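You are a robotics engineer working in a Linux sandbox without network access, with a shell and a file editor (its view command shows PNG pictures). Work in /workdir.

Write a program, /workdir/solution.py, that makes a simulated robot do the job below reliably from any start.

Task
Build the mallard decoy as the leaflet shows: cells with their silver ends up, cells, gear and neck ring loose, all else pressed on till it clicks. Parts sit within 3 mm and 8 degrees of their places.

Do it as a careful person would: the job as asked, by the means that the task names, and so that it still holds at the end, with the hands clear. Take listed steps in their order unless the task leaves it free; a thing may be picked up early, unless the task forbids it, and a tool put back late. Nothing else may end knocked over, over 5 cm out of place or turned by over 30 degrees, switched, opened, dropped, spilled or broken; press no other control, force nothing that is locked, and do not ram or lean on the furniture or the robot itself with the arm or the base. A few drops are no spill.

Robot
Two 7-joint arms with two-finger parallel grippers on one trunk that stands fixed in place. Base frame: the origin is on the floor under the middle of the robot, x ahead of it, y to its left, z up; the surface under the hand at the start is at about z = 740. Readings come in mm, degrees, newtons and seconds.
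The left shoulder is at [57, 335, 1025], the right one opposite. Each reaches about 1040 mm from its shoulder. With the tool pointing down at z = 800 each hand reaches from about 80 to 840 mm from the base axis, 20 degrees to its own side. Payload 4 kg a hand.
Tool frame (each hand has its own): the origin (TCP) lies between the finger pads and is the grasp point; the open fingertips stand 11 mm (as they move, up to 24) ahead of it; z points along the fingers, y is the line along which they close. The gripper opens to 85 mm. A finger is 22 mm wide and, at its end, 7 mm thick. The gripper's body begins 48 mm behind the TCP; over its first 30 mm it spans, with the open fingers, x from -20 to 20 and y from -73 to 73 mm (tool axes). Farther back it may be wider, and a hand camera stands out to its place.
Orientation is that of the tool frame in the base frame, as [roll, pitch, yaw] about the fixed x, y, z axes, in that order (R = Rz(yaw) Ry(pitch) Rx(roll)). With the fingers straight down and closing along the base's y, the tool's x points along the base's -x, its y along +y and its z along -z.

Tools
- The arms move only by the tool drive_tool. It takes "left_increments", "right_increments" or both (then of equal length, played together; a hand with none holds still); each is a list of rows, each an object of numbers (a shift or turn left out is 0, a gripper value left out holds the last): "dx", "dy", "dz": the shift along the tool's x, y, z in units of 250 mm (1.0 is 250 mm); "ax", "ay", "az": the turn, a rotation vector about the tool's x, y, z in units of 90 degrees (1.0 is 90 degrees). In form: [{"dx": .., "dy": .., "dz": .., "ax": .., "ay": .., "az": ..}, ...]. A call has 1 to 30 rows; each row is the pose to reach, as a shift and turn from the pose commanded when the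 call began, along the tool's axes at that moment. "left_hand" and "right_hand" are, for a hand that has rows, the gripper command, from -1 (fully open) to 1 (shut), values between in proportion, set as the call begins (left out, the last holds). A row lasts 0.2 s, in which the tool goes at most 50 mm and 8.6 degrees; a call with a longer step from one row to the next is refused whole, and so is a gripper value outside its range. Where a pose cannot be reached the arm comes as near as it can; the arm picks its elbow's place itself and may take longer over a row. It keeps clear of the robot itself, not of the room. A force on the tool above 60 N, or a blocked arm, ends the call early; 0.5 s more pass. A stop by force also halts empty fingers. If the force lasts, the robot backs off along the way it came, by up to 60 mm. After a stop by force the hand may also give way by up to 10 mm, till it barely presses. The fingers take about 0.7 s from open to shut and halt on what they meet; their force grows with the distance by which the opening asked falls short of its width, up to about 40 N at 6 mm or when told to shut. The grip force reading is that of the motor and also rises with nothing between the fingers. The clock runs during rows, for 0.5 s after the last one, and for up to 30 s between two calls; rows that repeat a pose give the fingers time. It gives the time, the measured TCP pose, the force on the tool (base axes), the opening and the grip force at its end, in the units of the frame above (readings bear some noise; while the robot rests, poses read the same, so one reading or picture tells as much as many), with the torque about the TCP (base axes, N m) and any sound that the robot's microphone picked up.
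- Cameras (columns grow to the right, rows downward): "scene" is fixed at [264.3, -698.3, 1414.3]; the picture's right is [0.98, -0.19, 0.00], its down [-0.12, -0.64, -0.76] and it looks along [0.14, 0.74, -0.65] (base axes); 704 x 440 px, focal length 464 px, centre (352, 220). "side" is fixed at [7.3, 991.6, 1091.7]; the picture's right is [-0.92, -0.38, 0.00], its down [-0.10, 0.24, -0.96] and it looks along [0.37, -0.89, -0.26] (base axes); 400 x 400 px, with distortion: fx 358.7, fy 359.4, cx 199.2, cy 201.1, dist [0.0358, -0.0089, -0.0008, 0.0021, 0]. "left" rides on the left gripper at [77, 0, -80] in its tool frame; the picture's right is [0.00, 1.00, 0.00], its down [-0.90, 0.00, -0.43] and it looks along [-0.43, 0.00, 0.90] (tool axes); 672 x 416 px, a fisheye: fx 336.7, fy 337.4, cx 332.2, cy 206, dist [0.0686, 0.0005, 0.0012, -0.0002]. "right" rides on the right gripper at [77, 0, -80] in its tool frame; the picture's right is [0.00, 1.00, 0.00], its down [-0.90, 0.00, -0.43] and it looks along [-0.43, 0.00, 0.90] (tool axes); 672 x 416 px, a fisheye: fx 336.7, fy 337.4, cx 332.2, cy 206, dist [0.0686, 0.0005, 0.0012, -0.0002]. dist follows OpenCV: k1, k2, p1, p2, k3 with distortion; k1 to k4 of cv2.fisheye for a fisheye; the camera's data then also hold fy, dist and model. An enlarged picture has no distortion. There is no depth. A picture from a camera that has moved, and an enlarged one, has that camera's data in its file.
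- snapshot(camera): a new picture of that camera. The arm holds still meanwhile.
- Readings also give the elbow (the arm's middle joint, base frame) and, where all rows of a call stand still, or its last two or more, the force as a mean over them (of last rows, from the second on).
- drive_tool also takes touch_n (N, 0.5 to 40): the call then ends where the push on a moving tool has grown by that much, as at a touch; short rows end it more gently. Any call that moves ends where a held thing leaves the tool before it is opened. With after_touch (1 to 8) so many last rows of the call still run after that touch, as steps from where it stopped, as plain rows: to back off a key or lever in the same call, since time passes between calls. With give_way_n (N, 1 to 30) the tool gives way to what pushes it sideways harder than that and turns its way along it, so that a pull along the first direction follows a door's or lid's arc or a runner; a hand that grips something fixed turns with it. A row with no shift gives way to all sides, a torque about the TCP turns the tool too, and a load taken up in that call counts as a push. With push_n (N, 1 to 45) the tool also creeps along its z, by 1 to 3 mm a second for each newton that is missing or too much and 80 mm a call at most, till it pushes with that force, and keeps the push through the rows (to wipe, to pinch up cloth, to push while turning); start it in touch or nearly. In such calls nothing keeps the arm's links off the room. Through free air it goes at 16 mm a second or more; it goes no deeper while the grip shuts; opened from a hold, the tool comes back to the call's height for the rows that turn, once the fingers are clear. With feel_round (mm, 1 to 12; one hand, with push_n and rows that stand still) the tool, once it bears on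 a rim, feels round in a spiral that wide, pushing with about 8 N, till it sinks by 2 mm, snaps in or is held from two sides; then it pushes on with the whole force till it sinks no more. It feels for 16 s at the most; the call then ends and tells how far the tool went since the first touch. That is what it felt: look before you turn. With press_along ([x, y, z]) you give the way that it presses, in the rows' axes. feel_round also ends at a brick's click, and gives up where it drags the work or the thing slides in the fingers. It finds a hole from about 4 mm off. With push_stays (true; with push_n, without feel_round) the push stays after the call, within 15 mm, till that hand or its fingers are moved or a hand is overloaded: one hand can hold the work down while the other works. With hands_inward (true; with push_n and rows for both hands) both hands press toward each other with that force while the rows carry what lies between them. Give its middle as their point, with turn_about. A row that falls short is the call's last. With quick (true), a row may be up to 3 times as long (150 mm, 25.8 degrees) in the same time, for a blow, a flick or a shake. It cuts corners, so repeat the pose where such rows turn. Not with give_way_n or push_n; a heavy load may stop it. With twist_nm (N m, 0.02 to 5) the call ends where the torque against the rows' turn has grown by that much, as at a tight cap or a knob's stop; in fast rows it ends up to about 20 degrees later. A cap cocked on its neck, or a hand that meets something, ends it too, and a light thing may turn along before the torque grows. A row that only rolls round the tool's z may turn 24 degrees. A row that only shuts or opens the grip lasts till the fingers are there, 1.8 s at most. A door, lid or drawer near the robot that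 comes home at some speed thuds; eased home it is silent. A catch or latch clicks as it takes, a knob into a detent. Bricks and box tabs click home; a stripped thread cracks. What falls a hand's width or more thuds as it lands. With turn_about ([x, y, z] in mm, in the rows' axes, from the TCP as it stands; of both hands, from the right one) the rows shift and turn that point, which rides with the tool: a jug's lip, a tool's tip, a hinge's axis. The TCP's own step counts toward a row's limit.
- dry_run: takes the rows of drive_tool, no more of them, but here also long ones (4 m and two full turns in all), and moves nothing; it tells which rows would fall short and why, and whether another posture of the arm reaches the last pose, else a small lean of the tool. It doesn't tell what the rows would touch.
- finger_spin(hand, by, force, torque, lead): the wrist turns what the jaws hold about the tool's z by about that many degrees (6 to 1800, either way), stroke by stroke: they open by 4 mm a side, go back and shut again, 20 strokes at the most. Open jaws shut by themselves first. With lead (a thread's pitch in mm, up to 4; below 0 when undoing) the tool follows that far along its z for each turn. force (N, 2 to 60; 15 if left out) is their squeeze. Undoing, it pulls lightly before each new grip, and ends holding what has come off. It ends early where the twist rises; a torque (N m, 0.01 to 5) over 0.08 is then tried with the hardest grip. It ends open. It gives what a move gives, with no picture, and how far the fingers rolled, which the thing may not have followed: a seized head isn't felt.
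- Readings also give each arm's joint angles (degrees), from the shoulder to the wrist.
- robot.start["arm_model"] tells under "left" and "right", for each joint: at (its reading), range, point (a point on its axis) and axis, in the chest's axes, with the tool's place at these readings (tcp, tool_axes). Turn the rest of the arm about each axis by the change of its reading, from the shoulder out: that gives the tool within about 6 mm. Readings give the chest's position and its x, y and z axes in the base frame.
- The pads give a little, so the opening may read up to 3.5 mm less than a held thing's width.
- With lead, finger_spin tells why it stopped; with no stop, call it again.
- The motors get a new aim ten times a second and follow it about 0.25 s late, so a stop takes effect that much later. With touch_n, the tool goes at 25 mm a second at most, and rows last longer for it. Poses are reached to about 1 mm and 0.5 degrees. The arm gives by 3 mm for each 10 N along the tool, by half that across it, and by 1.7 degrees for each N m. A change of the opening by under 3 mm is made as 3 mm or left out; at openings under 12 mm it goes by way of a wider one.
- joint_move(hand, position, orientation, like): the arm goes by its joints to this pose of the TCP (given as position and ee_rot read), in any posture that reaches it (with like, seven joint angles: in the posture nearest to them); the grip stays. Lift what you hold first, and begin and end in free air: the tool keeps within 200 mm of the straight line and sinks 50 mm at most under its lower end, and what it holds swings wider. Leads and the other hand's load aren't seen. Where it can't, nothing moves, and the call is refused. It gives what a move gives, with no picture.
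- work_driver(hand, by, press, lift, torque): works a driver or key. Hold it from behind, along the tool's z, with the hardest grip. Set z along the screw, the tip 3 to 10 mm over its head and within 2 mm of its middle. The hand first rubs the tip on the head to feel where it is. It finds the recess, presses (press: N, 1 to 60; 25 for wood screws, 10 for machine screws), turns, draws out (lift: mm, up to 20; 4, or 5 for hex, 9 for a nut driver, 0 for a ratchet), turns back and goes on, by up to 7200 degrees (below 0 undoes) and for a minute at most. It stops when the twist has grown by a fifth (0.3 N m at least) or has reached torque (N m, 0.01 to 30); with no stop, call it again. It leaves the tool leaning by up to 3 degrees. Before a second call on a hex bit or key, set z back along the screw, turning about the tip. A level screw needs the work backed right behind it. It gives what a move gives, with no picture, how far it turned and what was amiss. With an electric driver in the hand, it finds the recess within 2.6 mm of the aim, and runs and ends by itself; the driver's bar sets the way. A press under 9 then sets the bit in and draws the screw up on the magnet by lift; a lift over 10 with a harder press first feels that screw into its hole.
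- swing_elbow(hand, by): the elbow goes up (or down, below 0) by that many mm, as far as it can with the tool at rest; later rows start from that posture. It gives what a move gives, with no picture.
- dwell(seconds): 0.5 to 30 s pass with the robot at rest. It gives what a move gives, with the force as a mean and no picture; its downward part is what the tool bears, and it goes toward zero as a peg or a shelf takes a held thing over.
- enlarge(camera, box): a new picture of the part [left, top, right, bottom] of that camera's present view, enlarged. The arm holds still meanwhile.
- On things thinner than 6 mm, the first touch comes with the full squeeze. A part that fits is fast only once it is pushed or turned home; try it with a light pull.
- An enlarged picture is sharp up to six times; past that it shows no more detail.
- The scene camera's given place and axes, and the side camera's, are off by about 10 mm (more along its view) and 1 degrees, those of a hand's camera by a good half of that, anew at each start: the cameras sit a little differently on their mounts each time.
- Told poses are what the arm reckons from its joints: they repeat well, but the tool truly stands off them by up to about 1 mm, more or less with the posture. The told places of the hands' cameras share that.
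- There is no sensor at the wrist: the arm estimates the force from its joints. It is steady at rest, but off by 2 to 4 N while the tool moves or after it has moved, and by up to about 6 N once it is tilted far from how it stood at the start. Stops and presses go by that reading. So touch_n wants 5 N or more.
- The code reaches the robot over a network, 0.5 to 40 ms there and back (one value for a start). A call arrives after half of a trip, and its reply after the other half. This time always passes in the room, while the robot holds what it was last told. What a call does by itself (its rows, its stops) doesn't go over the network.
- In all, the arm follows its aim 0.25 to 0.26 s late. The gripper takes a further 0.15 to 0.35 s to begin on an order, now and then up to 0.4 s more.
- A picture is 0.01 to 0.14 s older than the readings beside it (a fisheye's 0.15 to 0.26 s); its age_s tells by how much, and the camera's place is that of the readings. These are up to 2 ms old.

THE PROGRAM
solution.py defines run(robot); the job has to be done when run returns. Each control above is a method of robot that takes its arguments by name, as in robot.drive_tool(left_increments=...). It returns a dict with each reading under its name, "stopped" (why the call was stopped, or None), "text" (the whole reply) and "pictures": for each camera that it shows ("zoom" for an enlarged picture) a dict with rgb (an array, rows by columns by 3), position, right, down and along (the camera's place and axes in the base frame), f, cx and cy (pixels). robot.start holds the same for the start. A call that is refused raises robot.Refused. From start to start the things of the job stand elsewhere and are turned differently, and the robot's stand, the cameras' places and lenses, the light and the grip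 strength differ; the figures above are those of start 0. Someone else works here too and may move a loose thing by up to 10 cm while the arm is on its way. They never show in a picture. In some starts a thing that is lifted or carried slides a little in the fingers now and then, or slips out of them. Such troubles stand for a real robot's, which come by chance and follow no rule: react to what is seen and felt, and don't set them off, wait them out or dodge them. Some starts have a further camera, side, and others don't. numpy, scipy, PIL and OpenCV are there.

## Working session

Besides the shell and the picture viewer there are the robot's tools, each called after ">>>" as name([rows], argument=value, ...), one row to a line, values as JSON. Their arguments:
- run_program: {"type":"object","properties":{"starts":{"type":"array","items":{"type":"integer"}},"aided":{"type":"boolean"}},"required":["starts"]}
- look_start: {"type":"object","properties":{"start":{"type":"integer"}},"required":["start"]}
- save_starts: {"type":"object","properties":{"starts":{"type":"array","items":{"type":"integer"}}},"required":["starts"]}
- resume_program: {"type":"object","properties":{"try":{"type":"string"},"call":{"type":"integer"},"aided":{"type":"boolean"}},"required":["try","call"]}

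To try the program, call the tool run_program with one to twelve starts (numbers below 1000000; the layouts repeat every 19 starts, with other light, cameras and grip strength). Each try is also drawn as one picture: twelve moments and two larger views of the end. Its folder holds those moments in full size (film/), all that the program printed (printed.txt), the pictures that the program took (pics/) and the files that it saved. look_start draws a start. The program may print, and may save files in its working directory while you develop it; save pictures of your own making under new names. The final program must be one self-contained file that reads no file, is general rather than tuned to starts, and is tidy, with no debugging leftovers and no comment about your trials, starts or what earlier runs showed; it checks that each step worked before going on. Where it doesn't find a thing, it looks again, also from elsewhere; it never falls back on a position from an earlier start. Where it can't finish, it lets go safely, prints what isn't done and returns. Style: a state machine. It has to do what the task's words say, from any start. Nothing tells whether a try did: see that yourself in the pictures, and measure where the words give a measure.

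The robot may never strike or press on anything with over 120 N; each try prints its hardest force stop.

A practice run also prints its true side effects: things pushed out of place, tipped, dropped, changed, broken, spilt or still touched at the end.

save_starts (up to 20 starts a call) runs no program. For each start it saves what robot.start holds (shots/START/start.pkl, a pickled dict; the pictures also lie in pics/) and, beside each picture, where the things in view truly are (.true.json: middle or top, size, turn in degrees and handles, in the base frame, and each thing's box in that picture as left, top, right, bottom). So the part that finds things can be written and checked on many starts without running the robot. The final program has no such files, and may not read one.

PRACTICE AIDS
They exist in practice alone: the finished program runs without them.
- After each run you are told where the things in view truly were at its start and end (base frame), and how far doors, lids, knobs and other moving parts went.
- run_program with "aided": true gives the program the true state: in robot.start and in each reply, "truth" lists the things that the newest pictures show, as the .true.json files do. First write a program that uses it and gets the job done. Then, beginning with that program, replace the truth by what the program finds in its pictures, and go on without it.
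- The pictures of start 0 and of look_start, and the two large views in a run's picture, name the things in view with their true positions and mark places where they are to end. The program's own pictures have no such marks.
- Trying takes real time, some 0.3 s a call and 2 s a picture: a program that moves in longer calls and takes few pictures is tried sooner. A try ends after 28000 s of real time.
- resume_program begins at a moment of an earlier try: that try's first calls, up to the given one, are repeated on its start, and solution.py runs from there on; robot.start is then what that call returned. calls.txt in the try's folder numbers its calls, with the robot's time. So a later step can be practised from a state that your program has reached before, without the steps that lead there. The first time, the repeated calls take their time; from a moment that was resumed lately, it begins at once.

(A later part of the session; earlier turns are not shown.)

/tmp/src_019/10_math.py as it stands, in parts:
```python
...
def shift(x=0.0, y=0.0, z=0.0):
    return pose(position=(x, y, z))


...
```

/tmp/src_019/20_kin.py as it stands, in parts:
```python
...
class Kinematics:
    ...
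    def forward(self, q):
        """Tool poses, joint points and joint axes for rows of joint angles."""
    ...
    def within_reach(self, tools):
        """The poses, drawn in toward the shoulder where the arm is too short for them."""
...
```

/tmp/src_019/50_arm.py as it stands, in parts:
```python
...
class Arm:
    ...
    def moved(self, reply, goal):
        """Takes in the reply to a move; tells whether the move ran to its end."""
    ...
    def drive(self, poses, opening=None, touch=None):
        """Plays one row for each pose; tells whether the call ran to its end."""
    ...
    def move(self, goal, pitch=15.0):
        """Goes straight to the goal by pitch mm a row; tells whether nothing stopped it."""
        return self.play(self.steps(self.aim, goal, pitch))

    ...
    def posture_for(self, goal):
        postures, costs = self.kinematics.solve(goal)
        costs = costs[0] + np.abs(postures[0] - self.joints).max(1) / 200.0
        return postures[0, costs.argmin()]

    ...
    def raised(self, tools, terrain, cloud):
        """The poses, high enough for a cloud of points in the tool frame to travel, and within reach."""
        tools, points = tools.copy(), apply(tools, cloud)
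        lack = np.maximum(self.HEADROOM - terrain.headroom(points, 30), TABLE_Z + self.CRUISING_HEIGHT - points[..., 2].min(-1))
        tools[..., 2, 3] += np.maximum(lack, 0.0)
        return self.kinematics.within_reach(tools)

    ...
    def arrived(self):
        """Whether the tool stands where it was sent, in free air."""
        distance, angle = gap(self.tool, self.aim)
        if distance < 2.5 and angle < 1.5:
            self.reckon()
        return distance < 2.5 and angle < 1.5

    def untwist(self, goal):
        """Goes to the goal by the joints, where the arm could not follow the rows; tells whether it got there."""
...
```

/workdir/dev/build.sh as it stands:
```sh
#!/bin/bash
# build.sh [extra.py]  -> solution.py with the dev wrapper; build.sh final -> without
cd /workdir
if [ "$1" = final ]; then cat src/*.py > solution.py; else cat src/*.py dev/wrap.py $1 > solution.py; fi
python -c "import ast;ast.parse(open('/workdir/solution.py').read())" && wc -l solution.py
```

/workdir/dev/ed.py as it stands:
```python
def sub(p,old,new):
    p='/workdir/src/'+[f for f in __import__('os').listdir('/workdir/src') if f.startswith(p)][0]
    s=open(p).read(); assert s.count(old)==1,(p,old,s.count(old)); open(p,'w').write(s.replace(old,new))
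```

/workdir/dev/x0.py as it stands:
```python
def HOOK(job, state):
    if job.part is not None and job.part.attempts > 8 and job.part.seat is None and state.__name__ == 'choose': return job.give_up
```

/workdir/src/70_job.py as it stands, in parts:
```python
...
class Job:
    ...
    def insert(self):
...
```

```bash
cd /workdir && python - <<'E'
import sys; sys.path.insert(0,'/workdir/dev')
from ed import sub
sub('50','''        if not self.arrived() and not self.untwist(above):
            return False
''','''        if not (self.arrived() or self.drive([above] * 3) and self.arrived() or self.untwist(above, terrain, cloud)):
            return False
''')
sub('50','''    def untwist(self, goal):
        """Goes to the goal by the joints, where the arm could not follow the rows; tells whether it got there."""
        begin, posture = self.joints, self.posture_for(goal)
        count = math.ceil(np.abs(posture - begin)[:6].max() / 40.0)
        vias = begin + np.arange(1, count + 1)[:, None] / count * (posture - begin)
        for via, tool in zip(vias, [*self.kinematics.forward(vias[:-1])[0], goal]):
''','''    def untwist(self, goal, terrain, cloud):
        """Goes to the goal by the joints, where the arm could not follow the rows; tells whether it got there."""
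        begin, posture = self.joints, self.posture_for(goal)
        vias = np.linspace(begin, posture, 1 + math.ceil(np.abs(posture - begin)[:6].max() / 40.0))
        tools = self.raised(np.array([self.tool, *self.kinematics.forward(vias[1:-1])[0], goal]), terrain, cloud)
        for via, tool in zip(vias, self.kinematics.within_reach(shift(z=self.JOINT_SAG) @ tools)):
''')
sub('50','''            if not self.moved(reply, tool):
                return False
        return self.arrived()
''','''            if not self.moved(reply, tool):
                return False
        return self.move(goal) and self.arrived()
''')
sub('50',"    HEADROOM, CRUISING_HEIGHT = 25.0, 80.0\n","    HEADROOM, CRUISING_HEIGHT, JOINT_SAG = 25.0, 80.0, 35.0\n")
E
dev/build.sh dev/x0.py; cp -r src /tmp/src_021
```

```text
2091 solution.py
```

>>> run_program(starts=[26,28,29,30,31,32,33,34,35,36,37,40])

```text
start 26: the program ran to its end; ended at 841 s after 556 calls; force stops 1, the hardest at 60 N; side effects: none; picture: runs/021_start26/film.png
truly, at the start (base frame, mm): decoy hull middle [526.0, 40.0, 802.0], turned 89.0 degrees; orange cell middle [386.0, 523.0, 765.0], turned -179.0 degrees; orange cell middle [301.0, 510.0, 765.0], turned 163.0 degrees; orange cell middle [301.0, 56.0, 765.0], turned -142.0 degrees; orange cell middle [521.0, 209.0, 765.0], turned -178.0 degrees; red drive gear middle [343.0, 116.0, 744.0], turned 41.0 degrees; white neck ring middle [460.0, -283.0, 744.0], turned -72.0 degrees; yellow cell lid middle [418.0, 321.0, 746.0], turned 132.0 degrees; wing motor middle [560.0, 507.0, 753.0], turned 159.0 degrees; blue receiver middle [370.0, 446.0, 748.0], turned -45.0 degrees; decoy back middle [545.0, 333.0, 776.0], turned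 -87.0 degrees; green drake head middle [347.0, -76.0, 757.0], turned 84.0 degrees; decoy tail middle [378.0, -212.0, 755.0], turned 141.0 degrees; left decoy wing middle [391.0, -434.0, 750.0], turned -179.0 degrees; right decoy wing middle [571.0, -181.0, 750.0], turned 84.0 degrees; drilled block middle [335.0, 290.0, 751.0], turned -90.0 degrees
truly, at the end (base frame, mm): decoy hull middle [456.0, 7.0, 802.0], turned 90.0 degrees; orange cell middle [472.0, -14.0, 826.0], turned 99.0 degrees; orange cell middle [440.0, -14.0, 826.0], turned 9.0 degrees; orange cell middle [440.0, -41.0, 826.0], turned -17.0 degrees; orange cell middle [472.0, -40.0, 826.0], turned -134.0 degrees; red drive gear middle [456.0, 22.0, 844.0], turned 151.0 degrees; white neck ring middle [456.0, 116.0, 845.0], turned 71.0 degrees; yellow cell lid middle [456.0, -27.0, 849.0], turned 90.0 degrees; wing motor middle [456.0, 22.0, 826.0], turned -179.0 degrees; blue receiver middle [456.0, 55.0, 821.0], turned -89.0 degrees; decoy back middle [456.0, -2.0, 862.0], turned 90.0 degrees; green drake head middle [456.0, 135.0, 882.0], turned 90.0 degrees; decoy tail middle [456.0, -136.0, 840.0], turned 90.0 degrees; left decoy wing middle [316.0, -2.0, 832.0], turned 90.0 degrees; right decoy wing middle [596.0, -1.0, 832.0], turned 90.0 degrees; drilled block middle [335.0, 290.0, 751.0], turned -90.0 degrees
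done 14 attempts [1, 1, 1, 1, 1, 2, 1, 1, 1, 1, 1, 2, 3, 1] clock 841 real 1467 cpu 120

start 28: the program ran to its end; ended at 870 s after 568 calls; force stops 0; side effects: none; picture: runs/021_start28/film.png
truly, at the start (base frame, mm): decoy hull middle [543.0, -123.0, 802.0], turned -152.0 degrees; orange cell middle [477.0, 323.0, 765.0], turned -165.0 degrees; orange cell middle [493.0, 275.0, 765.0], turned -117.0 degrees; orange cell middle [411.0, 213.0, 765.0], turned -94.0 degrees; orange cell middle [337.0, -122.0, 765.0], turned 120.0 degrees; red drive gear middle [399.0, 355.0, 744.0], turned 65.0 degrees; white neck ring middle [337.0, -288.0, 744.0], turned 18.0 degrees; yellow cell lid middle [411.0, 125.0, 746.0], turned 117.0 degrees; wing motor middle [300.0, -43.0, 753.0], turned -30.0 degrees; blue receiver middle [424.0, 282.0, 748.0], turned -62.0 degrees; decoy back middle [603.0, 141.0, 776.0], turned 161.0 degrees; green drake head middle [316.0, -199.0, 757.0], turned 1.0 degrees; decoy tail middle [667.0, -315.0, 755.0], turned -155.0 degrees; left decoy wing middle [527.0, -354.0, 750.0], turned -60.0 degrees; right decoy wing middle [339.0, -442.0, 750.0], turned -55.0 degrees; drilled block middle [335.0, 190.0, 751.0], turned -90.0 degrees
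truly, at the end (base frame, mm): decoy hull middle [544.0, -123.0, 802.0], turned -152.0 degrees; orange cell middle [577.0, -86.0, 826.0], turned 110.0 degrees; orange cell middle [593.0, -114.0, 826.0], turned -142.0 degrees; orange cell middle [570.0, -127.0, 826.0], turned 144.0 degrees; orange cell middle [555.0, -99.0, 826.0], turned 37.0 degrees; red drive gear middle [530.0, -130.0, 844.0], turned 144.0 degrees; white neck ring middle [448.0, -174.0, 845.0], turned -103.0 degrees; yellow cell lid middle [574.0, -107.0, 849.0], turned 28.0 degrees; wing motor middle [531.0, -130.0, 826.0], turned -45.0 degrees; blue receiver middle [502.0, -146.0, 821.0], turned -152.0 degrees; decoy back middle [552.0, -118.0, 862.0], turned 26.0 degrees; green drake head middle [431.0, -184.0, 882.0], turned -152.0 degrees; decoy tail middle [670.0, -55.0, 840.0], turned -152.0 degrees; left decoy wing middle [617.0, -242.0, 832.0], turned -152.0 degrees; right decoy wing middle [485.0, 4.0, 832.0], turned -152.0 degrees
done 14 attempts [1, 1, 1, 1, 1, 2, 2, 1, 1, 1, 1, 2, 1, 2] clock 870 real 1471 cpu 104

start 29: the program ran to its end; ended at 761 s after 495 calls; force stops 0; side effects: none; picture: runs/021_start29/film.png
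truly, at the start (base frame, mm): decoy hull middle [490.0, -133.0, 802.0], turned 177.0 degrees; orange cell middle [392.0, 197.0, 765.0], turned -62.0 degrees; orange cell middle [356.0, 243.0, 765.0], turned 127.0 degrees; orange cell middle [534.0, 56.0, 765.0], turned -119.0 degrees; orange cell middle [297.0, 381.0, 765.0], turned 21.0 degrees; red drive gear middle [516.0, 144.0, 744.0], turned -51.0 degrees; white neck ring middle [362.0, -527.0, 744.0], turned 141.0 degrees; yellow cell lid middle [361.0, 425.0, 746.0], turned 110.0 degrees; wing motor middle [363.0, 49.0, 753.0], turned -117.0 degrees; blue receiver middle [352.0, 149.0, 748.0], turned -125.0 degrees; decoy back middle [592.0, 302.0, 776.0], turned -177.0 degrees; green drake head middle [228.0, -438.0, 757.0], turned 35.0 degrees; decoy tail middle [314.0, -293.0, 755.0], turned -81.0 degrees; left decoy wing middle [436.0, -374.0, 750.0], turned -170.0 degrees; right decoy wing middle [551.0, -369.0, 750.0], turned -4.0 degrees; leaflet middle [763.0, -85.0, 873.0], turned -89.0 degrees
truly, at the end (base frame, mm): decoy hull middle [490.0, -133.0, 802.0], turned 177.0 degrees; orange cell middle [511.0, -151.0, 826.0], turned 50.0 degrees; orange cell middle [537.0, -152.0, 826.0], turned 73.0 degrees; orange cell middle [538.0, -120.0, 826.0], turned -70.0 degrees; orange cell middle [512.0, -118.0, 826.0], turned 84.0 degrees; red drive gear middle [475.0, -133.0, 844.0], turned -99.0 degrees; white neck ring middle [381.0, -127.0, 845.0], turned -25.0 degrees; yellow cell lid middle [524.0, -135.0, 849.0], turned -3.0 degrees; wing motor middle [475.0, -132.0, 826.0], turned -34.0 degrees; blue receiver middle [442.0, -131.0, 821.0], turned 177.0 degrees; decoy back middle [499.0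, -134.0, 862.0], turned -4.0 degrees; green drake head middle [362.0, -126.0, 882.0], turned 177.0 degrees; decoy tail middle [633.0, -142.0, 840.0], turned 177.0 degrees; left decoy wing middle [491.0, -273.0, 832.0], turned 177.0 degrees; right decoy wing middle [507.0, 6.0, 832.0], turned 177.0 degrees; drilled block middle [285.0, 240.0, 751.0], turned -90.0 degrees
done 14 attempts [1, 1, 1, 1, 1, 2, 1, 1, 1, 1, 1, 2, 1, 1] clock 761 real 1327 cpu 95

start 30: the program ran to its end; ended at 863 s after 562 calls; force stops 0; side effects: none; picture: runs/021_start30/film.png
truly, at the start (base frame, mm): decoy hull middle [564.0, 40.0, 802.0], turned -89.0 degrees; orange cell middle [386.0, 80.0, 765.0], turned 83.0 degrees; orange cell middle [428.0, 562.0, 765.0], turned 25.0 degrees; orange cell middle [438.0, 333.0, 765.0], turned 4.0 degrees; orange cell middle [368.0, 502.0, 765.0], turned 175.0 degrees; red drive gear middle [563.0, 274.0, 744.0], turned 148.0 degrees; white neck ring middle [630.0, -185.0, 744.0], turned -147.0 degrees; yellow cell lid middle [570.0, 596.0, 746.0], turned 93.0 degrees; wing motor middle [419.0, 252.0, 753.0], turned 45.0 degrees; blue receiver middle [423.0, 187.0, 748.0], turned -112.0 degrees; decoy back middle [634.0, 414.0, 776.0], turned 19.0 degrees; green drake head middle [384.0, -215.0, 757.0], turned 171.0 degrees; decoy tail middle [378.0, -375.0, 755.0], turned -130.0 degrees; left decoy wing middle [369.0, -53.0, 750.0], turned 51.0 degrees; right decoy wing middle [716.0, 84.0, 750.0], turned -9.0 degrees; drilled block middle [385.0, 390.0, 751.0], turned -90.0 degrees
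truly, at the end (base frame, mm): decoy hull middle [564.0, 40.0, 802.0], turned -89.0 degrees; orange cell middle [580.0, 88.0, 826.0], turned -114.0 degrees; orange cell middle [547.0, 87.0, 826.0], turned -77.0 degrees; orange cell middle [548.0, 61.0, 826.0], turned -34.0 degrees; orange cell middle [580.0, 61.0, 826.0], turned -110.0 degrees; red drive gear middle [564.0, 25.0, 844.0], turned -21.0 degrees; white neck ring middle [566.0, -68.0, 845.0], turned 169.0 degrees; yellow cell lid middle [563.0, 75.0, 849.0], turned -89.0 degrees; wing motor middle [564.0, 26.0, 826.0], turned 8.0 degrees; blue receiver middle [565.0, -7.0, 821.0], turned -90.0 degrees; decoy back middle [564.0, 50.0, 862.0], turned -89.0 degrees; green drake head middle [566.0, -87.0, 882.0], turned -89.0 degrees; decoy tail middle [562.0, 184.0, 840.0], turned -89.0 degrees; left decoy wing middle [704.0, 51.0, 832.0], turned -89.0 degrees; right decoy wing middle [424.0, 47.0, 832.0], turned -89.0 degrees; drilled block middle [385.0, 390.0, 751.0], turned -90.0 degrees
done 14 attempts [1, 1, 2, 1, 1, 2, 3, 1, 1, 1, 1, 4, 1, 1] clock 863 real 1470 cpu 125

start 31: the program ran to its end; ended at 849 s after 551 calls; force stops 0; side effects: none; picture: runs/021_start31/film.png
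truly, at the start (base frame, mm): decoy hull middle [387.0, 103.0, 802.0], turned 105.0 degrees; orange cell middle [210.0, 284.0, 765.0], turned -69.0 degrees; orange cell middle [566.0, 191.0, 765.0], turned 6.0 degrees; orange cell middle [577.0, 277.0, 765.0], turned -15.0 degrees; orange cell middle [485.0, 359.0, 765.0], turned -4.0 degrees; red drive gear middle [482.0, 599.0, 744.0], turned 75.0 degrees; white neck ring middle [313.0, -98.0, 744.0], turned -154.0 degrees; yellow cell lid middle [264.0, 586.0, 746.0], turned -16.0 degrees; wing motor middle [235.0, 132.0, 753.0], turned 92.0 degrees; blue receiver middle [666.0, 296.0, 748.0], turned 89.0 degrees; decoy back middle [669.0, 480.0, 776.0], turned 128.0 degrees; green drake head middle [251.0, -202.0, 757.0], turned -168.0 degrees; decoy tail middle [424.0, -234.0, 755.0], turned 172.0 degrees; left decoy wing middle [316.0, -316.0, 750.0], turned -93.0 degrees; right decoy wing middle [530.0, -162.0, 750.0], turned -166.0 degrees; drilled block middle [285.0, 390.0, 751.0], turned -90.0 degrees
truly, at the end (base frame, mm): decoy hull middle [387.0, 103.0, 802.0], turned 105.0 degrees; orange cell middle [408.0, 87.0, 826.0], turned 118.0 degrees; orange cell middle [385.0, 53.0, 826.0], turned -179.0 degrees; orange cell middle [378.0, 78.0, 826.0], turned -61.0 degrees; orange cell middle [415.0, 62.0, 826.0], turned 18.0 degrees; red drive gear middle [383.0, 117.0, 844.0], turned -20.0 degrees; white neck ring middle [359.0, 208.0, 845.0], turned -125.0 degrees; yellow cell lid middle [397.0, 70.0, 849.0], turned -74.0 degrees; wing motor middle [383.0, 117.0, 826.0], turned 31.0 degrees; blue receiver middle [375.0, 149.0, 821.0], turned -75.0 degrees; decoy back middle [390.0, 94.0,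 862.0], turned -75.0 degrees; green drake head middle [353.0, 226.0, 882.0], turned 106.0 degrees; decoy tail middle [426.0, -35.0, 840.0], turned 106.0 degrees; left decoy wing middle [255.0, 57.0, 832.0], turned 106.0 degrees; right decoy wing middle [524.0, 132.0, 832.0], turned 105.0 degrees; drilled block middle [285.0, 390.0, 751.0], turned -90.0 degrees
done 14 attempts [1, 1, 1, 1, 1, 2, 2, 1, 1, 1, 1, 4, 1, 1] clock 849 real 1390 cpu 96

start 32: the program ran to its end; ended at 458 s after 336 calls; force stops 0; side effects: none; picture: runs/021_start32/film.png
truly, at the start (base frame, mm): decoy hull middle [632.0, 72.0, 802.0], turned 91.0 degrees; orange cell middle [507.0, 202.0, 765.0], turned -54.0 degrees; orange cell middle [504.0, -9.0, 765.0], turned -148.0 degrees; orange cell middle [668.0, 512.0, 765.0], turned -66.0 degrees; orange cell middle [539.0, 335.0, 765.0], turned -39.0 degrees; red drive gear middle [551.0, 267.0, 744.0], turned -129.0 degrees; white neck ring middle [528.0, -466.0, 744.0], turned -124.0 degrees; yellow cell lid middle [569.0, 455.0, 746.0], turned -62.0 degrees; wing motor middle [449.0, 108.0, 753.0], turned -167.0 degrees; blue receiver middle [378.0, 477.0, 748.0], turned 167.0 degrees; decoy back middle [802.0, 331.0, 776.0], turned 158.0 degrees; green drake head middle [498.0, -179.0, 757.0], turned -13.0 degrees; decoy tail middle [438.0, -376.0, 755.0], turned 109.0 degrees; left decoy wing middle [674.0, -236.0, 750.0], turned 86.0 degrees; right decoy wing middle [663.0, -394.0, 750.0], turned 101.0 degrees; drilled block middle [435.0, 290.0, 751.0], turned -90.0 degrees
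truly, at the end (base frame, mm): decoy hull middle [632.0, 72.0, 802.0], turned 91.0 degrees; orange cell middle [649.0, 51.0, 826.0], turned -47.0 degrees; orange cell middle [616.0, 51.0, 826.0], turned -43.0 degrees; orange cell middle [668.0, 511.0, 765.0], turned -73.0 degrees; orange cell middle [617.0, 25.0, 826.0], turned -60.0 degrees; red drive gear middle [551.0, 267.0, 744.0], turned -129.0 degrees; white neck ring middle [528.0, -466.0, 744.0], turned -124.0 degrees; yellow cell lid middle [569.0, 455.0, 746.0], turned -62.0 degrees; wing motor middle [449.0, 108.0, 753.0], turned -167.0 degrees; blue receiver middle [378.0, 477.0, 748.0], turned 167.0 degrees; decoy back middle [802.0, 331.0, 776.0], turned 158.0 degrees; green drake head middle [498.0, -179.0, 757.0], turned -13.0 degrees; decoy tail middle [438.0, -376.0, 755.0], turned 109.0 degrees; left decoy wing middle [674.0, -236.0, 750.0], turned 86.0 degrees; right decoy wing middle [663.0, -394.0, 750.0], turned 101.0 degrees; drilled block middle [435.0, 290.0, 751.0], turned -90.0 degrees
Not done: cell, cell lid, motor, receiver, gear, back, neck ring, tail, head, left wing, right wing
done 3 attempts [1, 1, 1, 9, 0, 0, 0, 0, 0, 0, 0, 0, 0, 0] clock 458 real 861 cpu 70

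start 33: the program ran to its end; ended at 812 s after 536 calls; force stops 0; side effects: none; picture: runs/021_start33/film.png
truly, at the start (base frame, mm): decoy hull middle [447.0, 117.0, 802.0], turned 174.0 degrees; orange cell middle [549.0, 284.0, 765.0], turned 55.0 degrees; orange cell middle [213.0, 520.0, 765.0], turned 73.0 degrees; orange cell middle [252.0, 191.0, 765.0], turned -76.0 degrees; orange cell middle [563.0, 324.0, 765.0], turned 144.0 degrees; red drive gear middle [222.0, 542.0, 744.0], turned 11.0 degrees; white neck ring middle [323.0, -172.0, 744.0], turned 48.0 degrees; yellow cell lid middle [410.0, 579.0, 746.0], turned -164.0 degrees; wing motor middle [430.0, 310.0, 753.0], turned 142.0 degrees; blue receiver middle [351.0, 323.0, 748.0], turned 157.0 degrees; decoy back middle [576.0, 479.0, 776.0], turned -130.0 degrees; green drake head middle [264.0, -61.0, 757.0], turned -173.0 degrees; decoy tail middle [384.0, -346.0, 755.0], turned -98.0 degrees; left decoy wing middle [419.0, -135.0, 750.0], turned 16.0 degrees; right decoy wing middle [560.0, -250.0, 750.0], turned -165.0 degrees; drilled block middle [285.0, 390.0, 751.0], turned -90.0 degrees
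truly, at the end (base frame, mm): decoy hull middle [447.0, 117.0, 802.0], turned 174.0 degrees; orange cell middle [492.0, 96.0, 826.0], turned 53.0 degrees; orange cell middle [496.0, 128.0, 826.0], turned -128.0 degrees; orange cell middle [470.0, 131.0, 826.0], turned 30.0 degrees; orange cell middle [466.0, 98.0, 826.0], turned -141.0 degrees; red drive gear middle [432.0, 118.0, 844.0], turned -54.0 degrees; white neck ring middle [340.0, 129.0, 845.0], turned -36.0 degrees; yellow cell lid middle [481.0, 113.0, 849.0], turned -6.0 degrees; wing motor middle [432.0, 118.0, 826.0], turned 161.0 degrees; blue receiver middle [400.0, 122.0, 821.0], turned 174.0 degrees; decoy back middle [456.0, 116.0, 862.0], turned 174.0 degrees; green drake head middle [320.0, 131.0, 883.0], turned 174.0 degrees; decoy tail middle [590.0, 101.0, 840.0], turned 173.0 degrees; left decoy wing middle [440.0, -23.0, 832.0], turned 174.0 degrees; right decoy wing middle [471.0, 255.0, 832.0], turned 174.0 degrees; drilled block middle [285.0, 390.0, 751.0], turned -90.0 degrees
done 14 attempts [1, 1, 1, 1, 1, 2, 2, 1, 1, 1, 1, 2, 1, 1] clock 812 real 1401 cpu 113

start 34: the program ran to its end; ended at 779 s after 527 calls; force stops 0; side effects: none; picture: runs/021_start34/film.png
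truly, at the start (base frame, mm): decoy hull middle [592.0, -10.0, 802.0], turned -13.0 degrees; orange cell middle [484.0, 418.0, 765.0], turned -131.0 degrees; orange cell middle [400.0, 219.0, 765.0], turned 2.0 degrees; orange cell middle [361.0, 66.0, 765.0], turned -117.0 degrees; orange cell middle [376.0, 540.0, 765.0], turned 101.0 degrees; red drive gear middle [517.0, 151.0, 744.0], turned 66.0 degrees; white neck ring middle [429.0, -400.0, 744.0], turned -64.0 degrees; yellow cell lid middle [447.0, 507.0, 746.0], turned 63.0 degrees; wing motor middle [555.0, 306.0, 753.0], turned 146.0 degrees; blue receiver middle [469.0, 259.0, 748.0], turned 163.0 degrees; decoy back middle [665.0, 414.0, 776.0], turned -177.0 degrees; green drake head middle [381.0, -323.0, 757.0], turned -172.0 degrees; decoy tail middle [564.0, -365.0, 755.0], turned -71.0 degrees; left decoy wing middle [507.0, -209.0, 750.0], turned 95.0 degrees; right decoy wing middle [681.0, -273.0, 750.0], turned -37.0 degrees; drilled block middle [385.0, 340.0, 751.0], turned -90.0 degrees
truly, at the end (base frame, mm): decoy hull middle [592.0, -10.0, 802.0], turned -13.0 degrees; orange cell middle [549.0, 16.0, 826.0], turned 98.0 degrees; orange cell middle [575.0, 10.0, 826.0], turned -11.0 degrees; orange cell middle [542.0, -15.0, 826.0], turned -154.0 degrees; orange cell middle [567.0, -21.0, 826.0], turned 171.0 degrees; red drive gear middle [606.0, -14.0, 844.0], turned 93.0 degrees; white neck ring middle [697.0, -34.0, 845.0], turned -117.0 degrees; yellow cell lid middle [558.0, -3.0, 849.0], turned -13.0 degrees; wing motor middle [606.0, -14.0, 826.0], turned 63.0 degrees; blue receiver middle [638.0, -21.0, 821.0], turned -13.0 degrees; decoy back middle [583.0, -8.0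, 862.0], turned 167.0 degrees; green drake head middle [717.0, -39.0, 882.0], turned -13.0 degrees; decoy tail middle [452.0, 22.0, 840.0], turned -13.0 degrees; left decoy wing middle [615.0, 128.0, 832.0], turned -13.0 degrees; right decoy wing middle [552.0, -145.0, 832.0], turned -13.0 degrees; drilled block middle [385.0, 340.0, 751.0], turned -90.0 degrees
done 14 attempts [1, 1, 1, 1, 1, 2, 3, 1, 1, 1, 1, 2, 1, 1] clock 779 real 1369 cpu 106

start 35: the program ran to its end; ended at 914 s after 573 calls; force stops 1, the hardest at 60 N; side effects: none; picture: runs/021_start35/film.png
truly, at the start (base frame, mm): decoy hull middle [389.0, -155.0, 802.0], turned -23.0 degrees; orange cell middle [304.0, 26.0, 765.0], turned -9.0 degrees; orange cell middle [606.0, 125.0, 765.0], turned 62.0 degrees; orange cell middle [563.0, 45.0, 765.0], turned -1.0 degrees; orange cell middle [411.0, 29.0, 765.0], turned -61.0 degrees; red drive gear middle [416.0, 244.0, 744.0], turned 61.0 degrees; white neck ring middle [413.0, -565.0, 744.0], turned 137.0 degrees; yellow cell lid middle [352.0, 386.0, 746.0], turned -90.0 degrees; wing motor middle [476.0, 43.0, 753.0], turned -20.0 degrees; blue receiver middle [275.0, 404.0, 748.0], turned -139.0 degrees; decoy back middle [571.0, 285.0, 776.0], turned -107.0 degrees; green drake head middle [324.0, -407.0, 757.0], turned -177.0 degrees; decoy tail middle [511.0, -531.0, 755.0], turned 137.0 degrees; left decoy wing middle [454.0, -378.0, 750.0], turned -180.0 degrees; right decoy wing middle [607.0, -94.0, 750.0], turned 173.0 degrees; leaflet middle [765.0, -106.0, 873.0], turned -91.0 degrees
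truly, at the end (base frame, mm): decoy hull middle [389.0, -155.0, 802.0], turned -23.0 degrees; orange cell middle [376.0, -132.0, 826.0], turned 11.0 degrees; orange cell middle [364.0, -162.0, 826.0], turned 26.0 degrees; orange cell middle [352.0, -122.0, 826.0], turned 134.0 degrees; orange cell middle [339.0, -152.0, 826.0], turned 177.0 degrees; red drive gear middle [403.0, -161.0, 844.0], turned 165.0 degrees; white neck ring middle [490.0, -197.0, 845.0], turned 23.0 degrees; yellow cell lid middle [358.0, -142.0, 849.0], turned 157.0 degrees; wing motor middle [403.0, -161.0, 826.0], turned -68.0 degrees; blue receiver middle [433.0, -174.0, 821.0], turned 157.0 degrees; decoy back middle [381.0, -152.0, 862.0], turned 157.0 degrees; green drake head middle [507.0, -205.0, 882.0], turned -23.0 degrees; decoy tail middle [257.0, -100.0, 840.0], turned -23.0 degrees; left decoy wing middle [436.0, -23.0, 832.0], turned -23.0 degrees; right decoy wing middle [327.0, -281.0, 832.0], turned -23.0 degrees
done 14 attempts [1, 1, 1, 1, 1, 2, 1, 2, 1, 1, 1, 4, 1, 1] clock 914 real 1484 cpu 144

start 36: the program ran to its end; ended at 545 s after 324 calls; force stops 0; side effects: none; picture: runs/021_start36/film.png
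truly, at the start (base frame, mm): decoy hull middle [535.0, -37.0, 802.0], turned -117.0 degrees; orange cell middle [573.0, 444.0, 765.0], turned -76.0 degrees; orange cell middle [464.0, 170.0, 765.0], turned -154.0 degrees; orange cell middle [292.0, 25.0, 765.0], turned 80.0 degrees; orange cell middle [339.0, -20.0, 765.0], turned -178.0 degrees; red drive gear middle [274.0, 425.0, 744.0], turned -101.0 degrees; white neck ring middle [275.0, -195.0, 744.0], turned -102.0 degrees; yellow cell lid middle [380.0, 386.0, 746.0], turned 61.0 degrees; wing motor middle [350.0, 104.0, 753.0], turned -164.0 degrees; blue receiver middle [393.0, 162.0, 748.0], turned -148.0 degrees; decoy back middle [512.0, 308.0, 776.0], turned 73.0 degrees; green drake head middle [316.0, -423.0, 757.0], turned -73.0 degrees; decoy tail middle [437.0, -432.0, 755.0], turned 155.0 degrees; left decoy wing middle [515.0, -300.0, 750.0], turned -159.0 degrees; right decoy wing middle [696.0, -348.0, 750.0], turned 12.0 degrees; drilled block middle [335.0, 240.0, 751.0], turned -90.0 degrees
truly, at the end (base frame, mm): decoy hull middle [418.0, -4.0, 802.0], turned -118.0 degrees; orange cell middle [414.0, 22.0, 826.0], turned -178.0 degrees; orange cell middle [442.0, 8.0, 826.0], turned -139.0 degrees; orange cell middle [467.0, 17.0, 831.0], turned -140.0 degrees; orange cell middle [426.0, 45.0, 826.0], turned -57.0 degrees; red drive gear middle [274.0, 425.0, 744.0], turned -101.0 degrees; white neck ring middle [275.0, -195.0, 744.0], turned -102.0 degrees; yellow cell lid middle [380.0, 386.0, 746.0], turned 61.0 degrees; wing motor middle [350.0, 104.0, 753.0], turned -164.0 degrees; blue receiver middle [393.0, 162.0, 748.0], turned -148.0 degrees; decoy back middle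 [512.0, 308.0, 776.0], turned 73.0 degrees; green drake head middle [316.0, -423.0, 757.0], turned -73.0 degrees; decoy tail middle [437.0, -432.0, 755.0], turned 155.0 degrees; left decoy wing middle [515.0, -300.0, 750.0], turned -159.0 degrees; right decoy wing middle [696.0, -348.0, 750.0], turned 12.0 degrees; drilled block middle [335.0, 240.0, 751.0], turned -90.0 degrees
Not done: cell, cell lid, motor, receiver, gear, back, neck ring, tail, head, left wing, right wing
done 3 attempts [1, 1, 6, 2, 0, 0, 0, 0, 0, 0, 0, 0, 0, 0] clock 545 real 962 cpu 132

start 37: the program ran to its end; ended at 814 s after 538 calls; force stops 0; side effects: none; picture: runs/021_start37/film.png
truly, at the start (base frame, mm): decoy hull middle [553.0, 110.0, 802.0], turned 77.0 degrees; orange cell middle [411.0, 497.0, 765.0], turned -163.0 degrees; orange cell middle [646.0, 304.0, 765.0], turned 48.0 degrees; orange cell middle [406.0, 221.0, 765.0], turned 145.0 degrees; orange cell middle [350.0, 508.0, 765.0], turned 46.0 degrees; red drive gear middle [390.0, 166.0, 744.0], turned 2.0 degrees; white neck ring middle [366.0, 94.0, 744.0], turned -168.0 degrees; yellow cell lid middle [556.0, 597.0, 746.0], turned -173.0 degrees; wing motor middle [728.0, 299.0, 753.0], turned -170.0 degrees; blue receiver middle [399.0, 570.0, 748.0], turned -7.0 degrees; decoy back middle [521.0, 368.0, 776.0], turned 170.0 degrees; green drake head middle [400.0, -265.0, 757.0], turned -3.0 degrees; decoy tail middle [365.0, -111.0, 755.0], turned -50.0 degrees; left decoy wing middle [561.0, -140.0, 750.0], turned 171.0 degrees; right decoy wing middle [698.0, -242.0, 750.0], turned -2.0 degrees; drilled block middle [385.0, 390.0, 751.0], turned -90.0 degrees
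truly, at the end (base frame, mm): decoy hull middle [553.0, 110.0, 802.0], turned 77.0 degrees; orange cell middle [532.0, 92.0, 826.0], turned 160.0 degrees; orange cell middle [564.0, 86.0, 826.0], turned -64.0 degrees; orange cell middle [527.0, 67.0, 826.0], turned 148.0 degrees; orange cell middle [558.0, 60.0, 826.0], turned 130.0 degrees; red drive gear middle [556.0, 124.0, 844.0], turned 75.0 degrees; white neck ring middle [577.0, 215.0, 845.0], turned 34.0 degrees; yellow cell lid middle [545.0, 76.0, 849.0], turned -102.0 degrees; wing motor middle [556.0, 124.0, 826.0], turned -177.0 degrees; blue receiver middle [563.0, 156.0, 821.0], turned -103.0 degrees; decoy back middle [551.0, 101.0, 862.0], turned -102.0 degrees; green drake head middle [581.0, 234.0, 882.0], turned 77.0 degrees; decoy tail middle [521.0, -30.0, 840.0], turned 77.0 degrees; left decoy wing middle [414.0, 132.0, 832.0], turned 77.0 degrees; right decoy wing middle [687.0, 70.0, 832.0], turned 77.0 degrees; drilled block middle [385.0, 390.0, 751.0], turned -90.0 degrees
done 14 attempts [1, 1, 1, 1, 1, 2, 2, 1, 2, 1, 1, 2, 1, 2] clock 814 real 1415 cpu 101

start 40: the program ran to its end; ended at 880 s after 575 calls; force stops 0; side effects: none; picture: runs/021_start40/film.png
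truly, at the start (base frame, mm): decoy hull middle [619.0, -184.0, 802.0], turned 179.0 degrees; orange cell middle [612.0, 32.0, 765.0], turned 51.0 degrees; orange cell middle [525.0, 194.0, 765.0], turned 136.0 degrees; orange cell middle [633.0, -60.0, 765.0], turned 106.0 degrees; orange cell middle [546.0, 107.0, 765.0], turned -71.0 degrees; red drive gear middle [448.0, 404.0, 744.0], turned -113.0 degrees; white neck ring middle [534.0, -37.0, 744.0], turned 96.0 degrees; yellow cell lid middle [579.0, 432.0, 746.0], turned -50.0 degrees; wing motor middle [500.0, 278.0, 753.0], turned -104.0 degrees; blue receiver middle [479.0, 50.0, 748.0], turned 47.0 degrees; decoy back middle [665.0, 206.0, 776.0], turned 68.0 degrees; green drake head middle [456.0, -394.0, 757.0], turned 122.0 degrees; decoy tail middle [625.0, -559.0, 755.0], turned -33.0 degrees; left decoy wing middle [601.0, -372.0, 750.0], turned 178.0 degrees; right decoy wing middle [849.0, -298.0, 750.0], turned 40.0 degrees; drilled block middle [435.0, 190.0, 751.0], turned -90.0 degrees
truly, at the end (base frame, mm): decoy hull middle [505.0, -28.0, 802.0], turned 178.0 degrees; orange cell middle [527.0, -13.0, 826.0], turned 156.0 degrees; orange cell middle [553.0, -14.0, 826.0], turned 94.0 degrees; orange cell middle [552.0, -46.0, 826.0], turned -24.0 degrees; orange cell middle [525.0, -45.0, 826.0], turned -169.0 degrees; red drive gear middle [490.0, -28.0, 844.0], turned 161.0 degrees; white neck ring middle [397.0, -26.0, 845.0], turned 43.0 degrees; yellow cell lid middle [539.0, -30.0, 849.0], turned -2.0 degrees; wing motor middle [491.0, -28.0, 826.0], turned 133.0 degrees; blue receiver middle [457.0, -27.0, 821.0], turned 178.0 degrees; decoy back middle [514.0, -29.0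, 862.0], turned -1.0 degrees; green drake head middle [377.0, -25.0, 882.0], turned 179.0 degrees; decoy tail middle [648.0, -33.0, 840.0], turned 178.0 degrees; left decoy wing middle [510.0, -168.0, 832.0], turned 179.0 degrees; right decoy wing middle [517.0, 111.0, 832.0], turned 179.0 degrees
done 14 attempts [1, 1, 1, 1, 3, 2, 1, 1, 1, 1, 2, 2, 2, 2] clock 880 real 1470 cpu 130
```

```bash
cd /workdir; dev/sm.sh 021_start32 021_start36; for s in 26 28 29 30 31 33 34 35 37 40; do echo "== $s"; dev/sm.sh 021_start$s | grep -E "RECOVER|!|TOW|no-|slid|moved| J|<|\| A.*\| A.*\| A|\) \| A|C \|" | grep -v "^@0"; done
```

```text
== 021_start32

@0: SURVEY@0 CALIBRATE@15 CALIBRATE@27 CALIBRATE@40 INVENTORY@40 |
cell@40: A(l14/0) G C I h0.4 R K | A(l14/0) G C I h0.9 R K | A(l14/0) G C I h1.1 R K | A(l14/15) G C I^1 h33.3 slid(2,3) h24.0 | C slid(6,7) I^0 h32.0 slid(2,3) h23.2 | C slid(17,19) I^0 h19.2 | C I h19.6 p19.2 h19.6 p19.7 h19.6 p19.6 h19.1 p18.9 | C I h31.8 slid(3,4) h20.4 p20.1 h20.4 p20.6 h20.1 p20.0 h20.3 p20.3 | C I^4 h20.2 | C I^4 h20.4 | C I^4 h20.0 | C I^5 h20.2 GIVE_UP@329 h-60.4 FINISH@334
== 021_start36

@0: SURVEY@0 CALIBRATE@15 CALIBRATE@27 CALIBRATE@40 INVENTORY@40 |
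cell@40: A(l14/0) G C I h1.4 R K | A(l14/0) G C I h0.7 R K | A(r14/15) G C I^1 h31.3 slid(3,4) h23.7 | C slid(23,25) I h16.2 p16.1 R K P K no-rider no-rider no-rider | <none> <askew z90 up-0.8>
hull@186: A(l24/0) G DRAG@195 |
cell@202: A(r14/34) | <none> <none> <none> <level z7 up-0.0> A(r14/60) G <none> | <none> <none> <askew z29 up-0.9> A(l14/0) G C I^14 h24.6 | C I^1 h0.6 R K | TOW@322 GIVE_UP@322 FINISH@322
== 26
cell@45: A(l14/0) G C I h0.6 R K | A(l14/0) G C I h1.1 R K | A(l14/0) <level z24 up1.0> G C I h0.6 R K | A(l14/15) G C I^1 h1.1 R K |
motor@206: A(l26/45) G C D h24.3 slid(6,2) h-1.0 | A(r26/0) G C I h0.6 !255in row 2 (right hand): the force on the tool passed its limit at 60 N p-1.6 R K P snap@30N K |
head@358: A(r36/26) G C D^8 h10.0 | A(l43/0) moved(head,9) G C I h9.9 p3.9 R K P snap@23N K |
== 28
cell@39: A(l14/0) G C I h0.9 R K | A(r14/0) G C I h1.3 R K | A(r14/15) G C I h1.0 R K | A(l14/0) G C I^2 h0.7 R K |
motor@168: A(r26/45) G C D h-0.9 | A(l26/0) G C I h21.5 p-0.3 R K P J J snap@25N K |
== 29
cell@50: A(l14/0) G C I h0.8 R K | A(l14/0) G C I h1.0 R K | A(r14/0) G C I^0 h0.7 R K | A(r14/15) <level z6 up1.0> moved(cell lid,15) G C I^5 h5.3 R K |
== 30
cell@39: A(l14/0) G C I h1.3 R K | A(l14/0) G C I h0.7 R K | A(l14/0) G !98in row 4 (left hand): the held thing left the tool; the commanded pos C RECOVER@98 | <level z25 up1.0> A(l14/0) G C I^13 h13.3 R K | A(l14/0) G C I^14 h13.3 R K |
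receiver@187: A(l26/30) | A(r26/0) G C D h-0.7 | A(r26/60) G C I^5 h5.1 R K P snap@29N K |
motor@252: A(l26/30) G C D h-1.2 | A(r26/0) G C slid(3,2) I h-0.4 p-0.6 R K P snap@30N K |
head@397: A(r36/26) G C D^8 h9.5 | A(r43/0) <level z17 up0.1> moved(head,17) | A(r36/26) G C D^8 h9.4 | A(r43/0) <level z31 up1.0> G C I h8.1 snap@24N p0.2 R K |
== 31
cell@40: A(l14/0) G C I h0.5 R K | A(r14/0) G C I h1.2 R K | A(l14/0) G C I^14 h12.5 R K | A(l14/0) G C I^14 h13.6 R K |
motor@170: A(r26/30) G C D h25.1 slid(2,1) h-1.5 | A(l26/0) G C I h0.3 snap@18N p-1.1 R K |
head@350: A(l36/26) | A(l36/12) G C D h-1.2 | A(l36/26) G C D^8 h9.6 | A(r43/0) <level z31 up1.0> moved(head,9) G C I h10.2 p4.1 R K P snap@24N K |
tail@438: A(l34/0) G C I h8.9 p0.7 R K P J J snap@37N K |
== 33
cell@63: A(l14/0) G C I h0.2 R K | A(r14/0) G C I h1.0 R K | A(l14/0) G C I^1 h0.6 R K | A(l14/15) G C I^1 h1.4 R K |
== 34
cell@40: A(l14/0) G C I h1.0 R K | A(l14/0) G C I h0.9 R K | A(l14/0) G C I^14 h13.5 R K | A(l14/0) G C I^14 h13.7 R K |
receiver@166: A(l26/30) G C D h-1.2 | A(r26/0) G !195in row 4 (right hand): the held thing left the tool; the commanded po C RECOVER@195 | <level z20 up1.0> A(r26/1) G C I h0.6 snap@27N p-0.7 R K |
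== 35
cell@41: A(l14/0) G C I h0.8 R K | A(l14/0) G C I h1.0 R K | A(r14/0) G C I^1 h1.1 R K | A(l14/0) G C I^13 h13.5 R K |
cell lid@140: A(l49/15) moved(receiver,31) G C I h0.5 snap@20N p-0.5 R K |
motor@169: A(r26/30) G C D h25.0 slid(3,0) h-0.9 | A(l26/0) G C I h0.4 !216in row 2 (left hand): the force on the tool passed its limit at 60 N p-1.7 R K P snap@33N K |
gear@275: A(r33/0) G C thud@-1N !287in row 8 (right hand): the held thing left the tool; the commanded po RECOVER@289 | <level z5 up1.0> A(l33/0) G C I h0.6 R K |
head@380: A(r36/28) G C D h-0.8 | A(l36/26) G C D^8 h9.7 | A(r43/0) G <none> | <level z32 up1.0> A(r43/0) G C I h10.7 p3.5 R K P snap@40N K |
== 37
cell@39: A(l14/0) G C I h0.6 R K | A(l14/0) G C I h1.0 R K | A(l14/15) G C I^8 h7.4 R K | A(l14/0) G C I^2 h1.2 R K |
back@301: A(l12/0) <level z37 up1.0> moved(back,86) | A(l12/0) G C I h1.0 snap@27N p-0.4 R K |
head@389: A(r36/26) G C D^8 h9.7 | A(l43/0) <level z31 up1.0> moved(head,9) G C I h9.8 p4.0 R K P snap@25N K |
== 40
cell@41: A(r14/0) G C I h0.2 R K P K | A(r14/0) G C I h1.6 p1.6 R K | A(r14/0) G C I^13 h13.0 R K | A(r14/15) G C I^5 h5.2 R K |
cell lid@165: A(l55/45) G | A(l49/60) G <level z6 up1.0> moved(cell lid,13) | A(l55/30) G C I h0.7 snap@25N p-0.8 R K |
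```

```bash
cd /workdir && awk '/^APPROACH/{n++} n==4' runs/021_start32/log.txt | cut -c1-200 | grep -v "follow [a-z]" | head -48; echo; awk '/^APPROACH/{n++} n==3' runs/021_start36/log.txt | cut -c1-200 | grep -v "follow [a-bd-z]" | head -44
```

```text
APPROACH cell call 113 clock 198 real 422 cpu 54 left w14 lean 15
   114 d l n20  [658.8 571.1 921.5] F [ 0.6 -0.9 -0.5] w 22.7  
   116 look r106 [666.03 514.81 801.9 ]
GRASP cell call 116 clock 205 real 431 cpu 55 
   117 d l n3  [666.4 521.7 846.6] F [-0.2  0.3 -1.1] w 22.7  
   118 d l n4 T [665.9 521.7 826.4] F [-0.5 -0.4 -0.9] w 22.7  
   120 look r51 [667.56 514.33 801.13]
   121 d l n5 T [667.3 514.6 802.4] F [-1.4 -0.4  1.1] w 22.7  
   122 d l n1  [667.3 514.8 802.7] F [ 0.7  0.8 -1.3] w 14.4  
   123 d l n4  [667.  514.8 828.1] F [-1.1  0.7 -2.4] w 14.4  
CARRY cell call 123 clock 214 real 442 cpu 55 
   124 d l n12  [618.5  75.3 944.2] F [ 1.8  1.2 -0.9] w 14.0  
   126 look r150 [648.28  25.22 824.89]
     follow_load cell True [-0.32  0.17  0.15 -0.12 -0.63 -0.02] 0.76/0.69/119 0.77/0.74/102 0.73/0.70/122
INSERT cell call 126 clock 219 real 451 cpu 56 lift 1.2
   127 d l n2  [646.4  28.4 938.4] F [ 0.1  0.5 -1.5] w 14.0  
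   128 d l n9 T [646.4  27.7 896.4] F [-0.4  0.1 -1.3] w 14.0  
     felt: height 33.3 off [ 0.42 -0.59]
     MISS [ 0.42 -0.59  1.27]
   130 look r66 [648.13  24.62 825.02]
     follow_load cell True [ 2.14  0.    0.75 -0.04  2.94 -0.06] 0.79/0.68/121 0.68/0.74/102 0.80/0.69/122
     follow_hull hull True [ 0.24 -0.02 -0.02 -0.    0.01  0.01] 0.89/0.25/651
   131 d l n2  [646.8  27.6 892.2] F [ 0.3  1.3 -0.5] w 14.0  
   132 d l n9 T [647.   26.8 887.5] F [-0.5 -0.6  0.1] w 14.0 stopped in row 6 (left hand): the force on the tool changed by as much as was asked; the c 
     felt: height 24.0 off [ 0.32 -0.64]
   133 d l n1  [646.9  27.6 890.3] F [ 0.6  0.2 -0.7] w 14.0  
   134 d l n1  [646.   27.2 891.2] F [ 1.   0.  -0.1] w 14.0  
   135 d l n9 T [646.6  27.5 887.5] F [ 0.6 -1.1  0.3] w 14.0 stopped in row 5 (left hand): the force on the tool changed by as much as was asked; the c 
     felt: height 24.0 off [-0.08  0.06]
   136 d l n1  [646.   28.1 891.6] F [-0.2 -1.8 -0.8] w 14.0  
   137 d l n1  [647.4  26.4 891.2] F [0.5 1.  0. ] w 14.0  
   138 d l n9 T [647.7  26.4 887.2] F [ 0.4 -0.1  0.7] w 14.0 stopped in row 5 (left hand): the force on the tool changed by as much as was asked; the c 
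     felt: height 23.7 off [ 1.02 -1.04]
   139 d l n1  [647.2  26.3 890.9] F [-0.2 -1.1 -1.8] w 14.0  
   140 d l n1  [647.5  27.9 891.6] F [ 0.4 -0.9 -1.5] w 14.0  
   141 d l n9 T [647.8  27.4 887.5] F [-0.2 -0.1  1.5] w 14.0 stopped in row 4 (left hand): the force on the tool changed by as much as was asked; the c 
     felt: height 24.0 off [ 1.12 -0.04]
   142 d l n1  [647.   28.3 891.4] F [-0.5 -0.7 -0.5] w 14.0  
CHOOSE cell call 142 clock 237 real 480 cpu 56 
CARRY cell call 142 clock 237 real 480 cpu 56 
   143 d l n3  [621.1  70.1 946.3] F [-0.4  0.6  0.6] w 14.0  
   145 look r150 [648.39  24.61 825.  ]
     follow_load cell True [-5.84  0.09 -1.02 -0.07 -7.24 -0.03] 0.76/0.69/119 0.80/0.73/101 0.81/0.71/88
INSERT cell call 145 clock 239 real 486 cpu 57 lift 0.5
   146 d l n2  [646.   29.6 937.6] F [-0.4 -1.4 -1.6] w 14.0  
   147 d l n9 T [644.7  29.2 895.6] F [0.  0.7 0.3] w 14.0  
     felt: height 32.0 off [-0.69  0.  ]
   149 look r66 [648.14  24.63 824.96]

APPROACH cell call 89 clock 172 real 394 cpu 56 right w14 lean 15
   90 d r n16  [273.5  83.9 920.9] F [ 0.4 -0.9 -1.4] w 22.8  
   92 look r106 [288.99  28.51 802.04]
     follow cell True [ 1.89 -0.4  -0.83 -0.   -0.   -0.  ] 0.87/1.00/126
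GRASP cell call 92 clock 177 real 401 cpu 56 
   93 d r n3  [289.2  34.  845.7] F [ 0.   1.2 -0.5] w 22.8  
   94 d r n5 T [289.3  33.5 822.3] F [-1.1  0.9 -0.1] w 22.8  
   96 look r51 [290.87  28.11 801.21]
     follow cell True [ 0.32 -0.35  1.2  -0.01 -0.02  1.79] 0.74/1.00/165
   97 d r n5 T [291.2  27.9 802.7] F [0.3 0.2 0.9] w 22.8  
   98 d r n1  [291.1  27.9 802.7] F [-0.1  0.4  1. ] w 14.1  
   99 d r n4  [291.1  28.  828.4] F [-0.2  0.2 -1.5] w 14.1  
CARRY cell call 99 clock 185 real 410 cpu 56 
   100 d r n15  [522.8 -34.6 944.8] F [-1.1  0.6 -0.9] w 14.1  
   102 look r150 [570.83  -3.34 824.92]
     follow_load cell True [ 0.    0.07  0.05 -0.5   0.1  -0.32] 0.77/0.69/120 0.81/0.74/100 0.75/0.70/122
INSERT cell call 102 clock 190 real 420 cpu 57 lift 1.4
   103 d r n2  [568.9  -4.3 938.4] F [ 0.2  0.  -0.1] w 14.1  
   104 d r n9 T [568.4  -4.6 894.7] F [0.1 0.8 0.1] w 14.1  
     felt: height 31.3 off [-0.32 -0.03]
   106 look r66 [571.25  -2.31 825.13]
     follow_load cell True [ 2.83  0.11  0.82 -0.34  3.51 -0.16] 0.72/0.69/122 0.74/0.70/124 0.73/0.69/123
     follow_hull hull True [-0.02  0.05 -0.18  0.   -0.    0.  ] 0.91/0.24/643
   107 d r n2  [569.2  -4.2 892.3] F [0.4 0.3 1.4] w 14.1  
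   108 d r n9 T [570.1  -4.  887.4] F [-0.5  1.2  1.8] w 14.1 stopped in row 5 (right hand): the force on the tool changed by as much as was asked; the  
     felt: height 23.9 off [0.51 0.3 ]
   109 d r n1  [569.8  -4.4 891.6] F [-0.9  0.3  0.1] w 14.1  
   110 d r n1  [568.   -4.3 891.4] F [0.  1.4 0.3] w 14.1  
   111 d r n9 T [569.1  -3.7 887.7] F [-1.7  0.7  0.7] w 14.1 stopped in row 4 (right hand): the force on the tool changed by as much as was asked; the  
     felt: height 24.2 off [-0.49  0.6 ]
   112 d r n1  [568.5  -4.5 891.8] F [-1.3  0.7 -1.3] w 14.1  
   113 d r n1  [570.   -5.  891.3] F [-1.   0.4 -0.7] w 14.1  
   114 d r n9 T [570.4  -4.7 887.5] F [-0.9  1.4  0.4] w 14.1 stopped in row 5 (right hand): the force on the tool changed by as much as was asked; the  
     felt: height 24.0 off [ 0.81 -0.4 ]
   115 d r n1  [570.5  -4.6 891.8] F [-1.1  0.9 -0.8] w 14.1  
   116 d r n1  [570.4  -3.  891.3] F [-1.4  0.9 -0.1] w 14.1  
   117 d r n9 T [571.1  -3.2 887.2] F [-1.4  1.1  1.2] w 14.1 stopped in row 5 (right hand): the force on the tool changed by as much as was asked; the  
     felt: height 23.7 off [1.51 1.1 ]
   118 d r n1  [570.3  -3.2 891.8] F [-0.8  0.4 -0.6] w 14.1  
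CHOOSE cell call 118 clock 207 real 449 cpu 57 
CARRY cell call 118 clock 207 real 450 cpu 58 
   119 d r n3  [529.7 -31.2 947.6] F [-0.1  0.4  0.3] w 14.1  
   121 look r150 [571.23  -2.26 824.96]
     follow_load cell True [-23.45   0.24  -2.49  -0.15 -25.26  -0.02] 0.56/0.69/118 0.76/0.75/102 0.74/0.73/93
```

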